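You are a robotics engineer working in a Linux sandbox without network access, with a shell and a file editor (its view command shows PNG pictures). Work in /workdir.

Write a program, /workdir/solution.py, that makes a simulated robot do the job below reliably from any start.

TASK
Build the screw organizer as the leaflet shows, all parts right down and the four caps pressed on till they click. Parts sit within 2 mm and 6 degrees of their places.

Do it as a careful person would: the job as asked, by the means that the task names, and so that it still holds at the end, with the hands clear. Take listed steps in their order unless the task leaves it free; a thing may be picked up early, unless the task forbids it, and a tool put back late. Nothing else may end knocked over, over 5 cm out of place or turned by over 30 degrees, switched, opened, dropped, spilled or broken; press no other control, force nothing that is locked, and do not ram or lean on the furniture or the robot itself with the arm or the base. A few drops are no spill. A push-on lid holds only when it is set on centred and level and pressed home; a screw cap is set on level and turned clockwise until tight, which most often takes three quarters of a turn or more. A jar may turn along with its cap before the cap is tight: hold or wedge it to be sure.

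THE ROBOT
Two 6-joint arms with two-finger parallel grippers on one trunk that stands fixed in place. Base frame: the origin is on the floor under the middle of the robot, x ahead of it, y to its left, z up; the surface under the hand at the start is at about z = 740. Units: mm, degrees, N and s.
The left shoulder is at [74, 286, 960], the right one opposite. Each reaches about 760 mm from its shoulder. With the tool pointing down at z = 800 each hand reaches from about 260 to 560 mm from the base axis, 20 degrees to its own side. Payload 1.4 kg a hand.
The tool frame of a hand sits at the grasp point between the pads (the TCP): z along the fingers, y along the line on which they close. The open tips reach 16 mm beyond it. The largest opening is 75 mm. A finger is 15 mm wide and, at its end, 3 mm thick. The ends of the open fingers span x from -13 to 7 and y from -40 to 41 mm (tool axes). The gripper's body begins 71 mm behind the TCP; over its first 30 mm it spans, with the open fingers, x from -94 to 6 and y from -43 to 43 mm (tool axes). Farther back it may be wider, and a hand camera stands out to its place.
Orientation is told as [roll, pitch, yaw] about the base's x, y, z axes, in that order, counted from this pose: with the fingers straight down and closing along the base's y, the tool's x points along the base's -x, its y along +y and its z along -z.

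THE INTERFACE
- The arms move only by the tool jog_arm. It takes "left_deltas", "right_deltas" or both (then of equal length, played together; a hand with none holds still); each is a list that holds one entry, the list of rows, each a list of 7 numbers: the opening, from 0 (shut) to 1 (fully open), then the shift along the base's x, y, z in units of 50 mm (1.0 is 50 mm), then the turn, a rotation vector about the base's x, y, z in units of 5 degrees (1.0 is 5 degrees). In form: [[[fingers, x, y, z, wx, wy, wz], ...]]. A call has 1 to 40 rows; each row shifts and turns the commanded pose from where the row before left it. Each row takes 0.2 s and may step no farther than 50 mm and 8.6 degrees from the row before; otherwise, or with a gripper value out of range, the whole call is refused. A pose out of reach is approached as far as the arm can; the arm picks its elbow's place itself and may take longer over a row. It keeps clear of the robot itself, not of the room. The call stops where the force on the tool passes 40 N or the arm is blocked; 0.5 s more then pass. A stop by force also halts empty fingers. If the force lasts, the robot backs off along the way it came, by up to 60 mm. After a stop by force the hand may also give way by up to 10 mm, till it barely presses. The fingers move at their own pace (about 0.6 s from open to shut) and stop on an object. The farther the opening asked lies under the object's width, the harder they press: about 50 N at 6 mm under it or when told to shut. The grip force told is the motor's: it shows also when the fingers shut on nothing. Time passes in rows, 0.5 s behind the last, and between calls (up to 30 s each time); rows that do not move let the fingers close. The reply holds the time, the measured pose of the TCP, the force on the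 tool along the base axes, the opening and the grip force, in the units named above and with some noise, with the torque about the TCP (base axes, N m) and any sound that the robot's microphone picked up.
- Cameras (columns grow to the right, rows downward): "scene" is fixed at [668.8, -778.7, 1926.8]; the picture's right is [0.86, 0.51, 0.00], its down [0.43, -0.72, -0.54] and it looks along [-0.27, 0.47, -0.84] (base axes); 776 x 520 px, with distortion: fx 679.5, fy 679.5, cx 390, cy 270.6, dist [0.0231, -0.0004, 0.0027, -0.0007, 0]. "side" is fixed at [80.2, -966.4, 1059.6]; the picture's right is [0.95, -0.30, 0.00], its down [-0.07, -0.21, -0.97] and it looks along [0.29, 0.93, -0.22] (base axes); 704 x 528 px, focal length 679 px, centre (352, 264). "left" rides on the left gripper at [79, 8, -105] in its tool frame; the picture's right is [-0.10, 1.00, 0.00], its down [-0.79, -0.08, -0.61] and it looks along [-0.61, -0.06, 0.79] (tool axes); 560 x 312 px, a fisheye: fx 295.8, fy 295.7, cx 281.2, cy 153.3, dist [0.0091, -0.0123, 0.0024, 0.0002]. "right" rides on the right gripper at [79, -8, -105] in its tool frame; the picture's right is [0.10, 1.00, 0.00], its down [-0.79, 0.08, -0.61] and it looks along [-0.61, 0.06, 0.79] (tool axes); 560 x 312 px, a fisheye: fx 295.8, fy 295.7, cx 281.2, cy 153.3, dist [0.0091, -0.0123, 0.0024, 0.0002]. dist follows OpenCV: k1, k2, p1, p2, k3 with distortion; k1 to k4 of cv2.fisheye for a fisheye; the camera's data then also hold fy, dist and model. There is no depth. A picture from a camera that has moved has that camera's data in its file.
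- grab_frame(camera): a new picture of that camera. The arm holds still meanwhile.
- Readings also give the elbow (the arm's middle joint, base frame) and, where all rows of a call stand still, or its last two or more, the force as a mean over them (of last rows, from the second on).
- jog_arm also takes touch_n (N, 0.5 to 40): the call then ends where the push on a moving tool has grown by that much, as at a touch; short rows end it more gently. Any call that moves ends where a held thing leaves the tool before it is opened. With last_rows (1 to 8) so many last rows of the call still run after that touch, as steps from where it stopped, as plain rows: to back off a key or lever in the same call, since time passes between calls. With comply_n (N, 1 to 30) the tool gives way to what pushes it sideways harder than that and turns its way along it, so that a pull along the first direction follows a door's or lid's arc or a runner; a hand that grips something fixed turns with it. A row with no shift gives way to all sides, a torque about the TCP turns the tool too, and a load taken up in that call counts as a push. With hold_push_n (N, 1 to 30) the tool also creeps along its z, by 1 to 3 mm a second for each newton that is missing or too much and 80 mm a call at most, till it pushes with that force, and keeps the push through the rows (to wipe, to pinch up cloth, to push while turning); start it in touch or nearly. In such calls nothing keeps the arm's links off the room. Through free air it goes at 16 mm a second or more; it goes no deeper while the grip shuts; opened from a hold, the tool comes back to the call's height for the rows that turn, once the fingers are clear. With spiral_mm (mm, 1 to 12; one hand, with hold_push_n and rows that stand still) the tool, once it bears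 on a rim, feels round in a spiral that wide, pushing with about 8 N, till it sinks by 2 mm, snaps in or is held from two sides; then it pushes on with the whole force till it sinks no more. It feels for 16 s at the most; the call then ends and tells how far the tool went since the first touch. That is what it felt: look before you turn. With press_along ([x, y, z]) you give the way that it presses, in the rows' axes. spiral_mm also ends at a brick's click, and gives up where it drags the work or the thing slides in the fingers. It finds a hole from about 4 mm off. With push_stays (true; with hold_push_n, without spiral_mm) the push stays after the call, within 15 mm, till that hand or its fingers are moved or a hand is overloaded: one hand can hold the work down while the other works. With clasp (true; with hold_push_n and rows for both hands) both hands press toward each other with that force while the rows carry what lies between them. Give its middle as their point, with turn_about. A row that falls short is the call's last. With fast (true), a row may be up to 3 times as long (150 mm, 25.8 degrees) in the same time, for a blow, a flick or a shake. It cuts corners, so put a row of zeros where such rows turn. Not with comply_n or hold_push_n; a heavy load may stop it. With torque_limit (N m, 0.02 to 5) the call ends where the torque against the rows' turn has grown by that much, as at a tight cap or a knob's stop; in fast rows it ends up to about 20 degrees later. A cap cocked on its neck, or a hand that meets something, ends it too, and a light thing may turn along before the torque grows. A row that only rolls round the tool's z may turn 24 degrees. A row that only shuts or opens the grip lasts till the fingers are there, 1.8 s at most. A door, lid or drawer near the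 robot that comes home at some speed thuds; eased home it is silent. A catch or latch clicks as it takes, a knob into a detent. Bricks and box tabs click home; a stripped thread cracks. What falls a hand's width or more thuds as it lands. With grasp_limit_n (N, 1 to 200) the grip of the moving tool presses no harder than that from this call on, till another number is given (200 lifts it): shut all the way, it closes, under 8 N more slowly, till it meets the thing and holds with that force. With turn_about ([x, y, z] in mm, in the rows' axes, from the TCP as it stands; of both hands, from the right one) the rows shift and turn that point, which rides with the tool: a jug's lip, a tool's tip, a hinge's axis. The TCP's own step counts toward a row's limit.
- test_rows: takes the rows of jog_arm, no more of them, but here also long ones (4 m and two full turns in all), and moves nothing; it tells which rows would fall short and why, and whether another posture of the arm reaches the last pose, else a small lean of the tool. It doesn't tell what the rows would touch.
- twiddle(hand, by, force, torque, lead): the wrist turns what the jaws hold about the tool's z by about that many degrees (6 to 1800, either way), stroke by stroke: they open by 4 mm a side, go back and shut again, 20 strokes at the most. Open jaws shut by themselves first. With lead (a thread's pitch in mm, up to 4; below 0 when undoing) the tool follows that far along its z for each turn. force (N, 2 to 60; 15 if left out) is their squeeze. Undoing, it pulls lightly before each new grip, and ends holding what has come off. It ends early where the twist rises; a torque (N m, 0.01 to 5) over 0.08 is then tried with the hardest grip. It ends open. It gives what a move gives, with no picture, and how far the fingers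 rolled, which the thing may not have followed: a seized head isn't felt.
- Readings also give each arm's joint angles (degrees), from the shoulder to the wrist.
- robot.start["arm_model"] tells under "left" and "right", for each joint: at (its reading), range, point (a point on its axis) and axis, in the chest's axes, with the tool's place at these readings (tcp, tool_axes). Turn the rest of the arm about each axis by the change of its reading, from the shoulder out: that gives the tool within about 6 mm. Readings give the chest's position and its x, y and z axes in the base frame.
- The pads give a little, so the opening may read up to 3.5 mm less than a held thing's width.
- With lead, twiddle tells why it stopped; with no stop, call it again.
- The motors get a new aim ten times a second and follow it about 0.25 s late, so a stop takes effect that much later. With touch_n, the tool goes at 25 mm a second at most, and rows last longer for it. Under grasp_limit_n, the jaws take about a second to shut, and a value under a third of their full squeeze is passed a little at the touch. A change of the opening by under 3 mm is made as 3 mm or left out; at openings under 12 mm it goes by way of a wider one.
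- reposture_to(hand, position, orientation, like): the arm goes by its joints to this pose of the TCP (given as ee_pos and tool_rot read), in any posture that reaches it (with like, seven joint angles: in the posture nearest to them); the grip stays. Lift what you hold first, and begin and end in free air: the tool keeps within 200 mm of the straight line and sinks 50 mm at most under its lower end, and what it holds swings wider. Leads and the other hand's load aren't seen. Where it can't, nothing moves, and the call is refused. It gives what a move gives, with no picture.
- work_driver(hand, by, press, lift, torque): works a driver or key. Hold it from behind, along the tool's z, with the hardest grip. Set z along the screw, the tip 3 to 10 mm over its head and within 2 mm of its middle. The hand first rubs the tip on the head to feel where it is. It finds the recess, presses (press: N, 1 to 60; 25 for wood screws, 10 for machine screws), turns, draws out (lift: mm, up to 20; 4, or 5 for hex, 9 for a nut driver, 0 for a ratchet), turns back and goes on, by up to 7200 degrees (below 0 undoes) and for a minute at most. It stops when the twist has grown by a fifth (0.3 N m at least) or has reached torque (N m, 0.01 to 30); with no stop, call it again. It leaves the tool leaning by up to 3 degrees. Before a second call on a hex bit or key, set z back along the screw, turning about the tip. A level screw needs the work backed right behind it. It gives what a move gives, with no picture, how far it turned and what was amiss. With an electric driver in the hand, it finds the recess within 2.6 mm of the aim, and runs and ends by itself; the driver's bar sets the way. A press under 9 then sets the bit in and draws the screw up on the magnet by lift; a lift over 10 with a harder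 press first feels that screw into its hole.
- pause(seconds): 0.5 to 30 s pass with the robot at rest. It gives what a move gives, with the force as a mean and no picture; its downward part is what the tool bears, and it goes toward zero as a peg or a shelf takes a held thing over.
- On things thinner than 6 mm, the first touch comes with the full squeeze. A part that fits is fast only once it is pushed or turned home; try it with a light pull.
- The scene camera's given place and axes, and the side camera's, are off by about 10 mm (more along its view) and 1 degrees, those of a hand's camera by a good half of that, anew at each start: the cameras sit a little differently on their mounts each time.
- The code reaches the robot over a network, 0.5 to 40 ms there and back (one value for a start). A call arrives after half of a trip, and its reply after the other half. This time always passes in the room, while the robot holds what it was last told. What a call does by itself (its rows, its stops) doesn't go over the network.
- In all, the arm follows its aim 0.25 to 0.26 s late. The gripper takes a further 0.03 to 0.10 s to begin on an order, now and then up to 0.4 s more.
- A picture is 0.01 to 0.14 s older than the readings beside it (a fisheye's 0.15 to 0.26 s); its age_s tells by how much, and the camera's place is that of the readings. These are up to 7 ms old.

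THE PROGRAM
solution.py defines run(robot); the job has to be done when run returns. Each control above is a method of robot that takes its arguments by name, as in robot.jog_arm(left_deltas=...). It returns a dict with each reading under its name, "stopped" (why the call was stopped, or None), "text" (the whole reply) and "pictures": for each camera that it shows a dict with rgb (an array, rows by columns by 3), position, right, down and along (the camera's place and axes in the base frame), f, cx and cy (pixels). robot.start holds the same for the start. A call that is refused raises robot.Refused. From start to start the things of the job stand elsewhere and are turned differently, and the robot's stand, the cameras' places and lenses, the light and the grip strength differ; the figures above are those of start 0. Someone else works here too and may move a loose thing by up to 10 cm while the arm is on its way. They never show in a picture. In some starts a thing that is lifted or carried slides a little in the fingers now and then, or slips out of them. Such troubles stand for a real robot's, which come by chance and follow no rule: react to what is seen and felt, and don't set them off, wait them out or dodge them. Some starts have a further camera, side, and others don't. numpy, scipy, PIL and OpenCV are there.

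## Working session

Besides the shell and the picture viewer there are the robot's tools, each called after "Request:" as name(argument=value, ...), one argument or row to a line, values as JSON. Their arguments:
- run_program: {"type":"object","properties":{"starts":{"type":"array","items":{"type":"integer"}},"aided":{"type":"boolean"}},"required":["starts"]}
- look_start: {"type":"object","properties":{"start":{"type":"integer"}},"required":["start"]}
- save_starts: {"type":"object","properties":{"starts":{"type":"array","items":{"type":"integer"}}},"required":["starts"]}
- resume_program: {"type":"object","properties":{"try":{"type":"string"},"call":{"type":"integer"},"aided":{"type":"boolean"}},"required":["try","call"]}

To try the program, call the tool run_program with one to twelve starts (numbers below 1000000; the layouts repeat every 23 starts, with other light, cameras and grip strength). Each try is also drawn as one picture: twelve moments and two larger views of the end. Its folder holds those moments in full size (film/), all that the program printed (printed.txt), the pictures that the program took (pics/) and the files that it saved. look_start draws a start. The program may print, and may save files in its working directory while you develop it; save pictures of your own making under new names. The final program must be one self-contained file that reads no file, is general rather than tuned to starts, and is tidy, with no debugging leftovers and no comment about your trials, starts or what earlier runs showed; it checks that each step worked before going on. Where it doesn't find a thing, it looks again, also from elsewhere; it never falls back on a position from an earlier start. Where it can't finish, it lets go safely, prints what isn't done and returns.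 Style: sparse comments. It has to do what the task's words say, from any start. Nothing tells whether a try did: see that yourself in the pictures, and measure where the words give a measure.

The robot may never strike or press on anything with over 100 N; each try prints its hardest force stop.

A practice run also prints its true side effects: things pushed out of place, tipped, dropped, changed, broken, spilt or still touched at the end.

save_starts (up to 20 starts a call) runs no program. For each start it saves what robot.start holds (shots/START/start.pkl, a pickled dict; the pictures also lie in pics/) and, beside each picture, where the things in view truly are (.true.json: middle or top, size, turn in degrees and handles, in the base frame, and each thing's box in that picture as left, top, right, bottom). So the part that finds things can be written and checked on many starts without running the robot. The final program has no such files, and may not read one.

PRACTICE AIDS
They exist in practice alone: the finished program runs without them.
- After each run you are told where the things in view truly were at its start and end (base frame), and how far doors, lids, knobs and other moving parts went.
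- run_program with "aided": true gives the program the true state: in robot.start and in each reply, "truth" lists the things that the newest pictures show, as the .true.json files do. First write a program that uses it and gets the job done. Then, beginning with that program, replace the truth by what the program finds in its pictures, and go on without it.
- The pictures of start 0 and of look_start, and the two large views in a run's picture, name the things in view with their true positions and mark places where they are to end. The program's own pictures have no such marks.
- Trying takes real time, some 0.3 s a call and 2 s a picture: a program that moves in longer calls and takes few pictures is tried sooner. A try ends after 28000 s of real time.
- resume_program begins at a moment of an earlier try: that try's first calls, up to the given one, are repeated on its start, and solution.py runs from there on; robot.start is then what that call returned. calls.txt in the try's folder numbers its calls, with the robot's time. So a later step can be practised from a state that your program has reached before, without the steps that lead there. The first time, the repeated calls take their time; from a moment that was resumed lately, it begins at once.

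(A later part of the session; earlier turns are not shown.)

```bash
cd /workdir && cat summ.py seg.py strip.py; python summ.py 015 | cut -c1-260 | head -150
```

```text
import sys,re,glob
for d in sorted(glob.glob('runs/%s*'%sys.argv[1])):
    L=open(d+'/dev.txt').read().split('\n'); print('##',d)
    steps=[]; cur=None
    for l in L:
        if l.startswith('==='): cur=[l]; steps.append(cur)
        elif cur: cur.append(l)
    for st in steps:
        h=st[0].split(); txt='\n'.join(st)
        kind=re.findall(r'^holds (\D+)[-\d.]+ (.*)',txt,re.M)
        arms=''.join(a[0] for a in re.findall(r"'(left|right)'",kind[0][1])) if kind else ''
        dips=' '.join('%s:%s'%(r,s) for r,s in re.findall(r'DIP \D+(\d) \d felt \S+ seen (\S+)',txt))
        pr=' '.join('%s>%s%s'%(f,s,'!' if c=='True' else '') for f,s,c in re.findall(r'PRESS (\d+) felt \S+ seen (\S+) \[.*\] (\w+)',txt))
        fin=' '.join(re.findall(r'FINAL \[(.*)\]',txt)); fin=' '.join('%.1f'%float(x) for x in fin.split())
        tr='; '.join(re.findall(r'TROUBLE (.*)',txt)+re.findall(r'^\S*(?:Error|Trouble).*',txt,re.M))
        short=len(sys.argv)>2 and not tr and dips.count(':')<5 and h[1]!='end'
        if not short: print(h[2],'c'+h[4],'t%.0f'%float(h[6]),'r'+h[8],(kind[0][0].strip() if kind else ''),arms,'T%d'%txt.count('  trim'),'D',dips,'P',pr,'F',fin,tr[:150])
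import sys,re
d,a,b=sys.argv[1],int(sys.argv[2]),int(sys.argv[3]); drop=sys.argv[4].split(',') if len(sys.argv)>4 else ['trim','cam ','lineup']
on=False
for l in open('runs/%s/dev.txt'%d):
    if l.startswith('==='): on=a<=int(l.split()[4])<=b
    if on and not any(k and l.strip().startswith(k) for k in drop): print(re.sub(r' +',' ',l.rstrip()).replace('[ ','[').replace(' ]',']')[:220])
"""strip.py run from to [cols]: the pictures taken between two calls, with moves listed."""
from env import *
start,calls=pickle.load(open('/workdir/runs/%s/log.pkl'%sys.argv[1],'rb')); a,b=int(sys.argv[2]),int(sys.argv[3]); ims=[]
for i in range(a,min(b,len(calls))):
    n,k,r=calls[i]
    if n=='grab_frame':
        im=cv2.imdecode(r['pictures'][k['camera']]['rgb'],1); im=cv2.resize(im,(560,312)); cv2.putText(im,'%d %s'%(i,k['camera']),(4,14),0,.5,(255,255,0),1); ims.append(im)
    elif isinstance(r,dict) and len(sys.argv)<6:
        h='left' if 'left_deltas' in k else 'right'
        print(i,h[0],len(k[h+'_deltas'][0]),'t',r['time_s'],r[h+'_ee_pos'],r[h+'_tool_rot'],'F',r[h+'_ft_force'],r[h+'_opening'],[l for l in r['text'].split('\n') if 'heard' in l or 'stopped' in l] or '')
c=int(sys.argv[4]) if len(sys.argv)>4 else 2
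ims+=[0*ims[0]]*(-len(ims)%c); save('a',np.vstack([np.hstack(ims[i:i+c]) for i in range(0,len(ims),c)]))
## runs/015_start70
0 c24 t70 r196 corner post l T29 D 0:1.9 0:5.3 P 4>0.1 F 0.4 0.1 -0.0 0.0 0.1 -0.2 
1 c94 t146 r383 corner post l T24 D 0:2.9 P 4>0.3 F 0.2 -0.1 -0.0 -0.1 0.1 0.5 
2 c156 t212 r574 corner post l T30 D 0:4.0 P 4>0.2 F 0.3 0.0 -0.2 -0.0 -0.1 0.1 
3 c223 t283 r802 corner post l T3 D 0:1.7 0:8.1 P 4>0.1 F 0.3 0.1 -0.2 -0.0 -0.0 -0.3 
4 c261 t326 r954 long divider r T10 D 0:3.7 P 4>-0.1 F 0.1 0.1 -0.2 0.1 -0.3 -0.1 
5 c303 t389 r1130 long divider r T0 D  P  F  the right hand has met something
5 c314 t416 r1185 long divider r T0 D  P  F  the right hand has met something
5 c325 t448 r1237 long divider r T88 D 0:0.4 0:0.3 0:-0.2 0:-0.2 0:-1.6 0:-1.4 P  F  the left arm was stopped: out of reach; the right arm was stopped: out of reach; the right arm was stopped: out of reach; the right arm was stopped: o
5 c494 t616 r1715   T0 D  P  F  
## runs/015_start71
0 c21 t53 r165 corner post lr T21 D 0:1.6 0:5.6 P 4>0.3 F -0.1 0.1 -0.1 -0.2 0.6 -0.2 
1 c94 t157 r440 corner post l T25 D 0:6.1 P 4>0.0 F 0.2 0.0 -0.3 -0.2 -0.3 0.4 
2 c156 t231 r662 corner post l T20 D 0:5.2 P 4>0.1 F 0.4 0.1 -0.0 -0.3 0.1 -0.4 
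3 c214 t296 r890 corner post l T8 D 0:3.1 P 4>0.0 F 0.3 0.3 -0.3 -0.1 -0.1 -0.3 
4 c252 t347 r1065 long divider r T30 D 0:2.7 P 4>-0.6 F 0.0 -0.5 -0.3 0.1 -0.3 0.1 
5 c320 t426 r1305 long divider r T4 D  P  F  the long divider has slid in the hand
5 c340 t459 r1380 long divider - r T17 D 0:4.0 P 4>-0.6 F 0.2 -0.2 -0.3 0.1 -0.4 0.0 
6 c384 t500 r1502 cross divider r T18 D 0:1.4 0:3.9 1:1.2 1:6.0 P 4>-0.2 F 0.6 -0.1 -0.0 -0.3 0.3 -0.2 
7 c446 t571 r1728 cross divider r T4 D  P  F  the right arm was stopped: stopped in row 6 (right hand): the held thing left the tool; the commanded pose is now the measured one
7 c479 t625 r1841 cross divider r T25 D 0:1.7 0:5.0 1:5.9 P 4>-0.1 F 0.8 -0.3 -0.1 -0.1 0.3 0.9 
8 c548 t702 r2058 long wall l T37 D 0:2.1 0:4.3 1:8.2 P 4>-1.0 F -0.4 -1.3 -0.2 -0.0 -0.5 -0.2 
9 c637 t810 r2404 long wall l T2 D  P  F  the left arm was stopped: stopped in row 6 (left hand): the held thing left the tool; the commanded pose is now the measured one
9 c667 t857 r2495 long wall lr T15 D 0:4.4 1:6.5 P 4>-0.7 F 0.8 1.0 -0.7 0.1 -1.0 0.5 
10 c738 t960 r2789 short wall l T30 D 0:3.5 1:4.4 P 4>-0.0 F -0.8 -0.0 -0.1 -0.3 -0.1 -0.2 
11 c817 t1048 r3098 short wall l T46 D 0:4.2 1:4.7 P 4>-1.0 F -0.2 0.3 -0.2 -0.4 -0.2 -0.3 
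12 c914 t1154 r3433 cap l T16 D 0:2.2 P  F 0.0 
13 c965 t1227 r3589 cap r T5 D 0:6.9 P  F 0.0 
14 c1000 t1284 r3726 cap r T38 D 0:-0.5 0:-0.5 0:0.7 0:6.2 P  F 0.0 
15 c1096 t1389 r3965 cap r T6 D 0:1.7 0:5.3 P  F 0.0 
16 c1136 t1442 r4095   T0 D  P  F  
16 c1139 t1451 r4107   T0 D  P  F  
## runs/015_start72
0 c19 t26 r103 corner post l T4 D  P  F  the left hand has met something
0 c31 t67 r186 corner post r T38 D 0:5.3 P 4>0.2 F -0.3 -0.1 -0.2 -0.1 0.0 0.1 
1 c106 t164 r480 corner post rl T18 D 0:2.1 0:6.0 P 4>0.4 F 0.3 0.0 0.0 -0.0 -0.0 0.2 
2 c177 t264 r760 corner post l T28 D 0:2.2 0:6.5 P 4>0.0 F 0.2 -0.4 -0.2 0.1 -0.0 0.1 
3 c245 t333 r977 corner post l T38 D 0:1.5 0:1.7 0:0.9 0:2.0 0:3.7 P 4>0.1 F 0.1 -0.2 0.0 -0.1 -0.0 -0.5 
4 c343 t424 r1300 long divider r T29 D 0:4.4 P 4>-0.3 F 0.2 -0.1 -0.4 0.1 -0.8 -0.0 
5 c410 t504 r1506 long divider r T29 D 0:2.7 P 4>-0.7 F 0.5 -0.7 -0.6 -0.0 -0.8 -0.1 
6 c477 t579 r1736 cross divider r T25 D 0:4.5 1:5.6 P 4>-0.2 F 0.6 0.3 0.0 -0.2 0.2 0.5 
7 c547 t655 r1986 cross divider r T17 D 0:1.4 0:5.4 1:3.3 P 4>0.1 F 0.5 0.6 -0.1 -0.2 0.3 1.7 
8 c608 t718 r2172 long wall l T76 D 0:4.2 1:1.7 1:1.2 1:7.3 P 4>-1.2 F -0.2 0.7 -0.1 0.1 -0.5 -0.1 
9 c755 t888 r2740 long wall l T4 D  P  F  the long wall has slid in the hand
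9 c775 t917 r2820 long wall - l T18 D 0:2.7 1:6.0 P 4>-1.2 F -2.1 -0.4 -1.0 -0.3 3.0 -0.1 
10 c827 t969 r3028 short wall l T14 D 0:2.9 1:2.7 P 4>-0.7 F 0.7 0.3 -0.2 -0.4 0.3 0.1 
11 c885 t1032 r3218 short wall r T37 D 0:4.1 1:4.8 P 4>-1.6 F 0.2 0.5 -1.2 -0.1 -1.1 -0.0 
12 c971 t1134 r3493 cap r T2 D 0:5.6 P  F 0.0 
13 c1001 t1178 r3607 cap l T25 D 0:3.9 P  F  the left arm was stopped: stopped in row 5 (left hand): the arm was blocked (hand on something outside); the commanded pose is now the measured one
13 c1105 t1330 r3940   T4 D  P  F  the left hand has met something
13 c1121 t1362 r3993   T12 D  P  F -0.1 0.1 0.9 0.9 -0.1 1.2 
14 c1181 t1474 r4237 cap r T14 D 0:2.2 0:7.2 P  F 0.0 
15 c1236 t1538 r4407 cap r T7 D 0:3.0 P  F  
15 c1269 t1583 r4504   T0 D  P  F  
## runs/015_start73
0 c19 t26 r135 corner post lr T7 D  P  F  the left hand has met something
0 c39 t84 r220 corner post l T16 D 0:2.0 0:6.0 P 4>-0.1 F -0.0 -0.3 -0.1 0.1 -0.3 -0.0 
1 c89 t153 r403 corner post l T21 D 0:3.4 P 4>-0.3 F 0.3 -0.1 -0.2 -0.0 -0.1 0.5 
2 c148 t224 r607 corner post l T26 D 0:3.2 P 4>0.4 F 0.3 0.2 0.1 -0.1 0.1 0.2 
3 c212 t297 r825 corner post lr T23 D 0:5.1 P 4>0.0 F -0.1 0.2 -0.1 -0.2 -0.2 -0.2 
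4 c286 t395 r1142 long divider r T28 D 0:0.3 0:3.1 P 4>0.1 F 0.5 -0.4 -0.1 -0.0 -0.2 -0.0 
5 c356 t482 r1364 long divider r T29 D 0:1.2 0:3.8 P 4>-0.4 F 0.6 -0.3 -0.2 0.1 -0.1 0.0 
6 c427 t563 r1594 cross divider r T74 D 0:5.3 1:1.4 1:1.5 1:1.8 1:2.3 P 4>14.1 9>13.8 F  the cross divider has slid in the hand
6 c575 t730 r2262 cross divider - r T0 D  P  F  the right arm was held up
6 c579 t734 r2274 cross divider - r T20 D  P  F  the right arm was stopped: out of reach
6 c616 t782 r2396 cross divider - r T0 D  P  F  the right arm was held up
6 c620 t785 r2404 cross divider - r T48 D 0:14.1 P  F  the cross divider has slid in the hand
6 c703 t885 r2678 cross divider rl T43 D 0:4.0 1:4.4 P  F  the cross divider is not seen in the hand
6 c798 t998 r2954 cross divider l T31 D 0:2.0 0:5.7 1:6.1 P 4>9.6 9>9.4 F  the left arm was stopped: stopped in row 5 (left hand): the arm was blocked; the commanded pose is now the measured one
6 c872 t1065 r3141 cross divider l T17 D 0:3.1 P  F  the cross divider has slid in the hand
6 c914 t1103 r3238 cross divider l T39 D 0:6.3 1:2.7 P 4>9.4 9>9.8 F  the cross divider has slid in the hand
6 c997 t1186 r3446 cross divider l T25 D 0:1.7 0:6.6 1:6.9 P 4>10.5 9>10.2 F  the cross divider has slid in the hand
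6 c1073 t1269 r3647   T0 D  P  F  
## runs/015_start74
0 c23 t59 r180 corner post l T22 D 0:2.8 P 4>0.1 F 0.2 -0.1 -0.0 -0.1 0.1 0.0 
1 c82 t131 r365 corner post l T19 D 0:1.7 0:4.8 P 4>0.3 F 0.0 -0.3 0.2 0.1 -0.3 -0.0 
2 c142 t198 r579 corner post l T17 D 0:2.3 P 4>0.0 F 0.3 0.3 -0.3 -0.1 0.3 -0.4 
3 c198 t262 r787 corner post l T70 D 0:0.9 0:2.0 0:1.6 0:1.9 0:1.3 0:4.8 P 4>-0.2 F 0.1 0.0 -0.1 -0.4 -0.1 -0.4 
4 c340 t396 r1320 long divider r T17 D 0:3.6 P 4>-0.2 F -0.1 -0.6 -0.3 -0.0 -0.3 0.0 
5 c392 t468 r1497 long divider r T17 D 0:2.2 P 4>-0.5 F 0.6 -0.8 -0.2 0.1 0.2 0.1 
6 c446 t533 r1692 cross divider r T35 D 0:5.9 1:2.3 P 4>0.0 F 0.7 -0.2 -0.1 0.3 -0.2 -0.4 
7 c528 t620 r1970 cross divider r T43 D 0:4.2 1:4.7 P 4>0.5 F -0.3 0.2 -0.1 0.1 -0.2 0.1 
8 c619 t725 r2298 long wall l T4 D  P  F  the left arm was held up
8 c637 t765 r2386 long wall l T89 D 0:4.9 1:-4.7 1:-4.7 1:3.3 P 4>25.2 9>24.6 F  the long wall has slid in the hand
8 c802 t932 r3066 long wall - l T0 D  P  F  the long wall has slid in the hand
8 c809 t941 r3090 long wall - l T127 D 0:0.4 0:-0.2 0:0.9 0:0.9 0:0.5 0:0.1 0:8.4 1:8.9 P  F -0.2 0.5 -0.2 0.1 -0.2 -0.0 
9 c1036 t1166 r3787 long wall l T25 D 0:5.3 1:7.2 P 4>-0.3 F -0.4 -0.2 -0.1 -0.0 -0.5 0.1 
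10 c1107 t1256 r4013 short wall l T13 D 0:2.5 1:3.4 P 4>-0.7 F 0.2 -0.2 -0.3 -0.2 0.1 -0.4 
11 c1163 t1325 r4209 short wall l T47 D 0:4.5 P  F  
11 c1248 t1422 r4501   T0 D  P  F  
## runs/015_start75
0 c118 t380 r708 corner post l T30 D 0:1.5 0:8.7 P 4>0.1 F -0.2 -0.6 0.0 0.1 -0.0 0.0 
1 c188 t462 r937 corner post lr T20 D 0:2.0 0:5.6 P 4>0.2 F 0.3 0.1 -0.1 -0.0 -0.2 0.5 
2 c258 t556 r1253 corner post lr T0 D  P  F  no way to a place where the hands can meet
2 c270 t583 r1316 corner post lr T30 D 0:2.0 0:3.4 P 4>-0.1 F 0.5 0.2 -0.3 0.0 -0.1 0.2 
3 c344 t672 r1632   T0 D  P  F  
## runs/015_start77
0 c19 t31 r144 corner post l T35 D 0:3.3 P 4>0.1 F 0.3 -0.2 -0.1 -0.1 0.3 -1.2 
1 c91 t131 r407 corner post l T24 D 0:3.5 P 4>-0.1 F 0.1 0.0 0.0 -0.1 -0.0 0.7 
2 c152 t206 r609 corner post l T26 D 0:1.7 0:7.7 P 4>-0.3 F 0.1 -0.2 -0.2 0.1 0.1 -0.1 
3 c218 t275 r828 corner post l T27 D 0:1.8 0:6.8 P 4>-0.0 F 0.2 0.0 -0.3 0.0 -0.2 0.3 
4 c287 t353 r1091 long divider r T46 D 0:-1.5 0:-1.4 0:2.3 P 4>0.0 F 0.1 -0.7 -0.2 0.2 0.2 -0.1 
5 c389 t458 r1421 long divider r T29 D 0:1.1 0:3.4 P 4>-0.5 F 0.7 -0.7 -0.2 0.1 -0.2 -0.1 
6 c460 t532 r1626 cross divider r T29 D 0:7.1 1:-0.1 1:4.1 P 4>-0.6 F 0.7 -0.6 -0.1 0.3 0.2 1.2 
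7 c535 t612 r1911 cross divider r T33 D 0:2.9 1:6.4 P 4>-0.3 F -0.0 -0.1 -0.1 -0.2 0.2 0.9 
8 c613 t692 r2131 long wall l T26 D 0:3.6 1:1.8 1:2.2 P 4>-0.9 F -0.1 -0.9 -0.3 0.1 -0.3 -0.4 
9 c691 t784 r2436 long wall l T17 D 0:4.1 1:6.7 P 4>-0.3 F 0.7 -0.6 -0.4 0.1 -1.7 0.2 
10 c757 t860 r2684 short wall l T34 D 0:3.6 1:4.6 P 4>-0.4 F -0.9 -0.3 -0.1 0.2 -0.2 0.1 
11 c839 t948 r3016 short wall l T1 D  P  F  the short wall has slid in the hand
11 c857 t979 r3083 short wall - l T31 D 0:4.3 1:6.0 P 4>0.1 F -1.3 -0.2 -1.9 -0.4 -2.1 -0.0 
12 c927 t1054 r3364 cap l T8 D 0:4.0 P  F 0.0 
13 c967 t1109 r3489 cap r T4 D 0:0.7 0:7.3 P  F  the right arm was stopped: out of reach
13 c1003 t1161 r3621 cap - r T0 D  P  F  the right arm was held up
13 c1008 t1166 r3645 cap - r T0 D  P  F  the right arm was held up
13 c1013 t1170 r3669 cap - r T0 D  P  F  the right arm was held up
13 c1018 t1175 r3692 cap - r T0 D  P  F  the right arm was held up
13 c1023 t1180 r3715 cap - r T0 D  P  F  the right arm was held up
13 c1028 t1186 r3740 cap - r T0 D  P  F  the right arm was held up
13 c1033 t1191 r3763 cap - r T0 D  P  F  the right arm was held up
13 c1038 t1196 r3787 cap - r T0 D  P  F  the right arm was stopped: out of reach
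13 c1043 t1200 r3806 cap - r T0 D  P  F  the right arm was held up
13 c1054 t1212 r3861   T0 D  P  F  
## runs/015_start78
0 c26 t77 r210 corner post l T12 D 0:1.5 0:5.3 P 4>0.5 F -0.2 -0.1 -0.1 -0.2 0.0 0.9 
1 c79 t139 r380 corner post l T59 D 0:1.6 0:2.0 0:1.6 0:7.2 P 4>-0.2 F -0.4 0.2 -0.4 -0.2 0.0 -0.3 
2 c193 t251 r707 corner post l T21 D 0:2.2 0:6.5 P 4>-0.8 F -0.0 0.1 -0.3 -0.1 0.0 -0.1 
3 c251 t316 r899 corner post l T32 D 0:1.5 0:6.1 P 4>0.2 F 0.5 0.3 -0.4 -0.1 -0.2 0.1 
4 c324 t399 r1194 long divider r T44 D 0:0.3 0:0.5 0:2.5 P 4>-0.5 F 0.4 -0.4 -0.6 0.3 -0.9 0.0 
5 c423 t500 r1477 long divider r T25 D 0:2.8 P 4>-0.8 F 0.7 -1.0 -0.5 0.1 -0.4 0.0 
6 c486 t568 r1670 cross divider r T34 D 0:2.7 1:2.2 1:10.7 P 4>-0.2 F 0.4 -0.0 -0.1 -0.0 -0.1 -0.7 
7 c567 t654 r1987 cross divider r T35 D 0:3.3 1:1.6 1:5.5 P 4>-0.3 F 0.2 0.2 -0.2 -0.2 0.0 -1.2 
8 c656 t739 r2266 long wall l T61 D 0:4.9 1:6.4 P 4>-0.7 F -0.3 -1.3 -0.4 0.2 -0.2 -0.3 
9 c772 t876 r2685 long wall l T64 D 0:2.0 0:5.4 1:-0.5 1:-0.4 1:7.3 P 4>-0.4 F -0.4 -0.0 -0.2 0.1 -0.9 -0.0 
10 c904 t1008 r3174 short wall l T29 D 0:3.5 1:2.1 1:2.5 P 4>-1.1 F 0.7 -0.3 -2.3 -1.0 -2.5 0.7 
11 c982 t1095 r3455 short wall l T38 D 0:2.7 1:3.2 P 4>0.9 9>1.4 15>1.6 F -1.6 -0.0 0.2 -0.3 -0.2 0.2 
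12 c1080 t1192 r3785 cap r T5 D 0:0.6 0:6.5 P  F 0.0 
13 c1117 t1247 r3909 cap l T33 D 0:5.1 P  F 0.0 
14 c1189 t1340 r4098 cap r T27 D 0:5.4 P  F 0.0 
15 c1255 t1422 r4285 cap r T8 D 0:5.3 P  F 0.0 
16 c1293 t1474 r4400   T0 D  P  F  
16 c1296 t1484 r4412   T0 D  P  F  
## runs/015_start79
0 c19 t29 r135 corner post r T9 D 0:1.8 0:7.4 P 4>0.0 F 0.2 0.1 -0.0 0.1 -0.1 -0.7 
1 c63 t104 r317 corner post r T49 D 0:1.3 0:2.0 0:1.2 0:1.7 0:1.8 0:5.3 P 4>-0.0 F 0.2 0.1 -0.0 -0.0 -0.1 -0.1 
2 c174 t217 r612 corner post r T7 D  P  F  the right hand has met something
2 c194 t255 r671 corner post r T24 D 0:2.0 0:8.1 P 4>-0.0 F 0.2 -0.2 -0.2 0.0 -0.1 0.3 
3 c258 t325 r887 corner post r T4 D  P  F  the right hand has met something
3 c272 t360 r941 corner post r T8 D  P  F  the right hand has met something
3 c294 t404 r1004 corner post r T0 D  P  F  the right hand has met something
3 c303 t425 r1041 corner post r T33 D 0:0.7 0:4.5 P 4>0.2 F 0.1 0.0 0.2 -0.2 -0.1 -0.3 
```

```bash
cd /workdir && python summ.py 015 | cut -c1-240 | tail -n +151; python seg.py 015_start73 427 430 | head -70
```

```text
4 c377 t510 r1289 long divider r T4 D  P  F  the right hand has met something
4 c394 t541 r1337 long divider r T19 D 0:3.6 P 4>0.0 F -0.0 -0.4 -0.1 -0.0 -0.3 0.1 
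5 c447 t601 r1495 long divider r T6 D  P  F  the right hand has met something
5 c465 t631 r1543 long divider r T12 D 0:0.4 0:0.5 0:1.8 0:4.2 P 4>-0.3 F 1.0 0.5 -0.5 -0.0 -0.7 0.0 
6 c521 t697 r1750 cross divider r T5 D 0:2.9 1:2.8 P 4>0.2 F 0.0 -0.1 -0.1 -0.2 -0.4 0.7 
7 c563 t741 r1900 cross divider r T4 D 0:4.8 1:5.2 P 4>0.3 F -0.2 -0.5 -0.1 -0.1 -0.2 0.4 
8 c606 t786 r2045   T0 D  P  F  no grasp takes the long wall to its place
8 c608 t786 r2061 long wall r T35 D 0:1.9 0:7.7 1:3.0 P 4>-0.2 F -0.3 1.7 -0.0 -0.1 -0.3 -0.0 
9 c702 t898 r2402   T0 D  P  F  no grasp takes the long wall to its place
9 c704 t898 r2411   T0 D  P  F  no grasp takes the long wall to its place
9 c706 t898 r2421   T0 D  P  F  no grasp takes the long wall to its place
9 c708 t898 r2431   T0 D  P  F  no grasp takes the long wall to its place
9 c710 t898 r2441   T0 D  P  F  no grasp takes the long wall to its place
9 c712 t898 r2450   T0 D  P  F  no grasp takes the long wall to its place
9 c714 t898 r2459   T0 D  P  F  no grasp takes the long wall to its place
9 c716 t898 r2468   T0 D  P  F  no grasp takes the long wall to its place
9 c718 t898 r2476   T0 D  P  F  no grasp takes the long wall to its place
9 c720 t898 r2485   T0 D  P  F  no grasp takes the long wall to its place
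9 c723 t937 r2501   T0 D  P  F  
## runs/015_start80
0 c25 t68 r218 corner post l T12 D 0:1.8 0:4.6 P 4>0.1 F 0.0 -0.5 -0.1 0.1 -0.2 0.2 
1 c71 t129 r391 corner post r T1 D 0:1.9 0:5.2 P 4>0.2 F 0.3 0.4 -0.2 -0.2 0.0 1.1 
2 c108 t180 r537 corner post l T67 D 0:0.4 0:1.3 0:1.6 0:1.8 0:6.6 P 4>0.3 F 0.0 -0.0 -0.0 -0.1 0.2 -0.6 
3 c245 t318 r1008 corner post l T27 D 0:3.3 P 4>0.2 F 0.4 0.2 0.0 0.0 -0.2 -0.1 
4 c308 t390 r1276 long divider r T3 D 0:3.4 P 4>0.2 F 0.2 -0.6 -0.2 0.2 -0.2 -0.0 
5 c343 t442 r1426 long divider r T18 D 0:1.0 0:4.3 P 4>-0.5 F 0.2 0.2 -0.2 0.1 0.0 0.2 
6 c402 t513 r1628 cross divider r T8 D 0:3.4 1:3.0 P 4>-0.5 F 0.5 0.5 -0.1 0.1 -0.1 -1.0 
7 c449 t571 r1827 cross divider r T24 D 0:4.6 1:1.4 1:2.8 P 4>0.0 F -0.3 0.8 -0.1 -0.2 0.2 1.8 
8 c521 t646 r2080 long wall l T33 D 0:2.7 1:5.6 P 4>-1.2 F -0.1 -0.7 -0.2 0.1 -0.3 -0.2 
9 c601 t749 r2417 long wall l T87 D 0:3.7 1:1.5 1:1.8 1:1.6 1:1.3 1:2.2 1:1.7 1:0.7 1:0.9 1:0.9 1:1.2 1:1.8 1:1.7 P  F  the long wall does not go in
7 c811 t946 r3219 long wall l T53 D 0:5.3 1:-1.1 1:-1.3 1:7.3 P 4>-0.8 F -0.2 -0.1 -0.2 0.2 -0.2 0.2 
8 c920 t1046 r3645   T0 D  P  F 0.4 0.2 -0.0 -0.4 -0.3 1.0 
9 c923 t1051 r3654   T0 D  P  F 0.3 -0.1 -0.2 0.2 -0.1 -0.4 
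10 c926 t1054 r3661 short wall l T35 D 0:2.9 1:5.7 P 4>0.3 F -0.1 -0.1 -0.1 0.1 0.6 -0.1 
11 c1014 t1148 r3954 short wall l T55 D 0:1.3 0:6.7 1:-0.2 1:8.9 P 4>-1.0 F 0.3 -0.1 -0.4 0.2 0.1 -0.1 
12 c1132 t1279 r4359 cap r T22 D  P  F  
12 c1176 t1344 r4503   T0 D  P  F  
## runs/015_start82
0 c25 t72 r217 corner post l T29 D 0:3.4 P 4>0.3 F 0.2 0.0 0.2 -0.1 0.1 -0.6 
1 c91 t146 r422 corner post r T21 D 0:2.0 0:4.9 P 4>0.2 F 0.3 0.3 0.1 0.1 0.1 -0.3 
2 c150 t217 r619 corner post l T11 D 0:1.7 0:5.2 P 4>0.2 F 0.5 0.0 -0.0 0.1 -0.1 -0.4 
3 c197 t272 r786 corner post l T20 D 0:1.5 0:6.9 P 4>0.0 F 0.2 0.1 -0.2 -0.0 -0.0 -0.2 
4 c258 t344 r998 long divider r T2 D  P  F  the long divider has slid in the hand
4 c278 t388 r1114 long divider - r T8 D 0:2.5 P 4>-0.6 F 0.3 -0.0 -0.3 0.0 0.2 -0.0 
5 c309 t417 r1221 long divider r T17 D 0:3.6 P 4>-0.2 F -0.0 -0.1 -0.1 0.2 0.2 0.2 
6 c360 t486 r1396 cross divider r T18 D 0:3.4 1:3.3 P  F  the cross divider is not seen in the hand
6 c420 t557 r1605 cross divider r T16 D 0:1.6 0:5.4 1:1.6 1:4.6 P 4>-0.0 F -0.5 0.2 -0.0 0.5 0.3 -0.5 
7 c475 t606 r1787 cross divider r T147 D 0:3.2 1:-2.0 1:0.3 1:-2.4 1:-2.0 1:-2.5 1:-1.8 1:-2.6 1:-2.3 1:2.3 P 4>0.0 F 0.0 -0.1 -0.1 0.3 0.1 -0.2 
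8 c744 t873 r2963 long wall l T1 D  P  F  the right arm was stopped: out of reach
8 c760 t914 r3036 long wall - l T2 D 0:7.4 P  F  the right arm was held up
8 c779 t939 r3107 long wall - l T45 D 0:8.5 1:8.9 P 4>-0.3 F 0.0 -0.5 -0.2 -0.0 0.1 -0.1 
9 c866 t1030 r3413 long wall l T38 D 0:3.2 1:3.1 P 4>52.4 9>52.7 15>52.7 F  the long wall is not in its place
9 c993 t1198 r3860 long wall rl T36 D 0:4.3 1:7.1 P 4>-0.3 F -0.2 -0.1 -0.0 0.1 -0.3 0.2 
10 c1088 t1324 r4195 short wall l T46 D 0:3.1 1:14.7 P  F  
10 c1182 t1440 r4500   T0 D  P  F  
## runs/015_start86
0 c37 t122 r283 corner post l T12 D 0:1.4 0:4.9 P 4>-0.0 F -0.2 -0.1 -0.2 -0.2 -0.1 0.1 
1 c99 t188 r508   T0 D  P  F  no grasp takes the corner post to its place
1 c112 t236 r583 corner post l T11 D 0:1.7 0:5.9 P 4>-0.1 F -0.1 -0.3 -0.1 0.1 -0.1 -0.2 
2 c157 t295 r769 corner post lr T28 D 0:4.3 P 4>0.3 F 0.5 -0.2 -0.3 0.1 -0.0 0.1 
3 c235 t409 r1091   T0 D  P  F  no grasp takes the corner post to its place
3 c241 t419 r1117   T0 D  P  F  no grasp takes the corner post to its place
3 c243 t419 r1130   T0 D  P  F  no grasp takes the corner post to its place
3 c245 t419 r1139   T0 D  P  F  no grasp takes the corner post to its place
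3 c247 t419 r1149   T0 D  P  F  no grasp takes the corner post to its place
3 c249 t419 r1158   T0 D  P  F  no grasp takes the corner post to its place
3 c251 t419 r1166   T0 D  P  F  no grasp takes the corner post to its place
3 c253 t419 r1175   T0 D  P  F  no grasp takes the corner post to its place
3 c255 t419 r1184   T0 D  P  F  no grasp takes the corner post to its place
3 c257 t419 r1193   T0 D  P  F  no grasp takes the corner post to its place
3 c260 t443 r1208   T0 D  P  F  
=== step 6 call 427 t 563.0 real 1594 cpu 75
kit [-4.06 -1.17 0. 0. 0. -0.57] q 0.77 n 1086
KIT SLID
costs cross divider [[1.6, 2.1], [1.6, 2.1]] [[1, 1], [0, 0]]
holds cross divider 1.9 [('right', [-56.0, 0.0, 18.0], [0.38, 0.0, -0.92])]
 travel right [0.03 -0.13 0.38 -0.61 0.23 0.44] [-0.28 -0.27 -0.18 -0.31 -0.1 -0.26]
 sight [0.11 0.09 0.31 0.23 -0.06 -0.14] q 0.64 n 184
 line right [1.53 -1.23 1.33]
 sight [-0.09 -0.15 0.11 0.05 -0.03 0.04] q 0.62 n 149
 line right [2.75 -0.18 1.82]
 closed 5.0 6.0 [0.24 0. 1.28 0. -0.12 0.]
 line right [3.63 -1.43 -0.4]
 regrip [-0.35 -0.19 -1.22 0.18 -1.07 0.25] q 0.69 n 79 grip [-0.1 -0.19 0.06 0.18 -1.19 0.25]
holds cross divider -4.2 [('right', [-55.0, -0.0, 19.0], [0.36, 0.0, -0.93])]
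 travel left [-0.32 -0.56 0.14 0.08 -0.16 -0.59] [0.19 -0.15 -0.08 -0.28 0.09 0.11]
 travel right [-0.21 0.15 -0.62 0.72 -0.18 -0.15] [-0.21 -0.32 0.01 -0.5 -0.04 -0.21]
 watcher [0.5 0.57 0.6 0.64] 40 own 1.6
 travel left [0.29 0.18 0.12 -1.14 -0.25 0.16] [0.1 -0.2 -0.12 -0.09 0.17 0.06]
 regrip [1.2 0.21 2.27 -0.08 1.49 -0.25] q 0.76 n 195 grip [1.1 0.02 2.33 0.1 0.3 -0.]
 bundle [0.76 0.68 0.77] [0.77 0.12 2.01 0.13 0.37 0.02] [0.69 -0.27 -0.1 -0.08 -0.32 0.07] [0.11 -0.09 -0.18 -0.15 0.76 -0.07]
 line right [3.72 -1.07 1.64]
 bundle [0.75 0.72 0.76] [0.31 0.19 1.91 0.23 0.53 0.1] [0.6 -0.24 -0.12 -0.05 -0.01 0.] [0.21 -0.07 -0.18 -0.08 0.79 -0.02]
 line right [2.11 -1.53 -1.52]
 bundle [0.77 0.69 0.77] [0.3 0.11 1.85 0.43 0.52 0.1] [0.65 -0.01 -0.06 0.01 -0.17 -0.09] [0.22 -0.06 -0.18 -0.13 0.53 -0.06]
 bundle [0.76 0.69 0.75] [0.23 0.15 2. 0.26 0.38 0.05] [0.6 -0.03 -0.11 0. -0.13 -0.04] [0.29 -0.02 -0.22 -0.16 0.26 -0.09]
 DIP cross divider 0 0 felt 5.7 seen 5.3 [-0.65 -0.98 -5.25] [0. 0.]
 line right [2.33 -1. 1.56]
 bundle [0.81 0.66 0.72] [0.38 -0.07 1.87 0.24 0.46 0.06] [0.53 0.57 -0.18 -0.11 -0.09 -0.04] [0.65 0.91 -0.23 -0.17 0.79 -0.13]
 bundle [0.79 0.66 0.72] [0.16 -0.06 1.77 0.22 0.66 0.07] [0.52 0.63 -0.18 -0.12 -0.18 -0.03] [1.51 1.03 0.17 -0.46 1.62 -0.02]
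 bundle [0.78 0.66 0.69] [0.18 -0.02 1.72 0.3 0.65 0.06] [0.85 0.71 -0.04 -0.37 0.18 -0.04] [2.01 1.04 -0.14 -0.13 2.53 -0.06]
 bundle [0.79 0.64 0.7] [0.05 0.06 1.72 0.32 0.64 0.04] [1.02 0.65 -0.25 -0.16 0.53 0.06] [2.4 0.97 -0.18 -0.18 2.94 -0.02]
 line right [3.06 -1.96 1.66]
 bundle [0.69 0.65 0.27] [0.23 -0.01 1.93 0.38 0.63 0.12] [0.67 0.7 -0.18 -0.09 -0.21 0.03] [1.2 4.03 -0.23 -0.87 2.41 0.13]
 bundle [0.7 0.61 0.29] [0.08 0.11 1.54 0.21 0.75 0.07] [0.99 0.75 -0.3 -0.15 0.58 -0.01] [1.12 4.26 -0.31 -0.91 2.54 0.09]
 DIP cross divider 1 0 felt 2.4 seen 1.4 [1.07 -1.94 -1.36] [0. 0.]
 bundle [0.68 0.62 0.23] [0.11 -0.1 1.56 0.22 0.75 0.09] [1.79 0.79 -0.32 -0.19 1.68 -0.13] [0.52 4.67 -0.19 -0.78 1.56 0.06]
 DIP cross divider 1 0 felt 1.7 seen 1.5 [1.54 -2.19 -1.49] [0. 0.]
 bundle [0.6 0.41 0.18] [-0.06 -0.18 1.8 0.29 0.87 0.21] [3.16 -0.58 0.33 -0.26 1.81 0.31] [-0.04 5.19 -0.22 -1. 0.54 -0.11]
 line right [4.95 -2.44 -2.01]
 bundle [0.59 0.4 0.18] [0.07 0.05 1.86 0.71 0.75 0.77] [3.16 -0.8 0.05 -0.49 2.05 0.07] [0.34 0.63 -0.1 -0.29 1.08 -0.02]
 line right [2.36 -2.94 -0.96]
 bundle [0.63 0.28 0.17] [0.23 0.01 1.86 0.48 0.78 0.17] [2.97 -0.03 0.06 -0.17 2.5 0.01] [0.08 -0.35 -0.02 0.07 0.66 -0.2]
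 line right [2.92 -2.43 1.67]
 bundle [0.6 0.29 0.16] [0.15 0.05 1.82 0.47 0.88 0.17] [2.93 -0.15 -0.15 0.22 2.46 0.06] [0.36 0.16 -0.06 -0.02 1.14 -0.09]
 bundle [0.57 0.28 0.17] [-0.03 0.02 1.74 0.39 0.88 0.16] [3.21 -0.23 -0.08 0.07 2.59 0.21] [0.09 0.77 -0.08 -0.07 0.73 -0.21]
 bundle [0.62 0.3 0.22] [0.05 -0.02 1.71 0.39 0.9 0.08] [2.97 0.53 -0.03 0.06 2.56 0.08] [0.25 0.78 -0.04 -0.15 1.22 -0.1]
 DIP cross divider 1 1 felt 2.1 seen 1.8 [-0.21 -0.72 -1.81] [-0.01 0.07]
 bundle [0.6 0.28 0.17] [0.12 -0.11 1.45 0.33 1.02 0.07] [2.98 0.57 -0.04 0.02 2.65 0.15] [0.91 0.93 -0.04 -0.23 1.51 -0.11]
 DIP cross divider 1 1 felt 2.5 seen 2.3 [0.51 -0.73 -2.29] [-0.01 0.07]
 bundle [0.51 0.21 0.18] [0.07 0.33 1.93 0.48 -0.27 0.21] [1.96 -0.36 -0.03 0.09 1.8 -0.21] [-0.05 -0.57 -0.02 -0.05 0.11 -0.01]
 PRESS 4 felt 12.4 seen 14.1 [-2.49 -2.36 4.99] False
 bundle [0.5 0.2 0.19] [-0.07 0.44 1.79 0.28 -0.46 0.02] [1.75 -0.48 -0.12 -0.02 1.76 -0.24] [-0.03 -0.57 -0.04 -0. 0.01 0.03]
 PRESS 9 felt 13.2 seen 13.8 [-1.99 -0.87 9.85] False
 bundle [0.4 0.23 0.16] [-0.41 1.43 2.28 -0.28 -4.88 -0.49] [1.87 -0.71 -0.12 0.02 1.89 -0.17] [-0.04 -0.75 -0. 0.03 0.08 0.1]
 regrip [-3.95 1.33 -6.6 -0.84 -7.87 -0.13] q 0.53 n 190 grip [-4.33 1.57 -5.17 -0.57 -8.34 -0.08]
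 bundle [0.53 0.23 0.16] [0.75 1.33 1.69 -0.36 -8.44 -0.07] [1.86 -0.7 -0.12 0.02 1.86 -0.18] [-0.04 -0.76 -0.01 0.03 0.09 0.1]
TROUBLE the cross divider has slid in the hand
 line right [-0.17 0.35 -2.91]
kit [-0.03 0.19 0. 0. 0. 0.] q 0.73 n 1013
```

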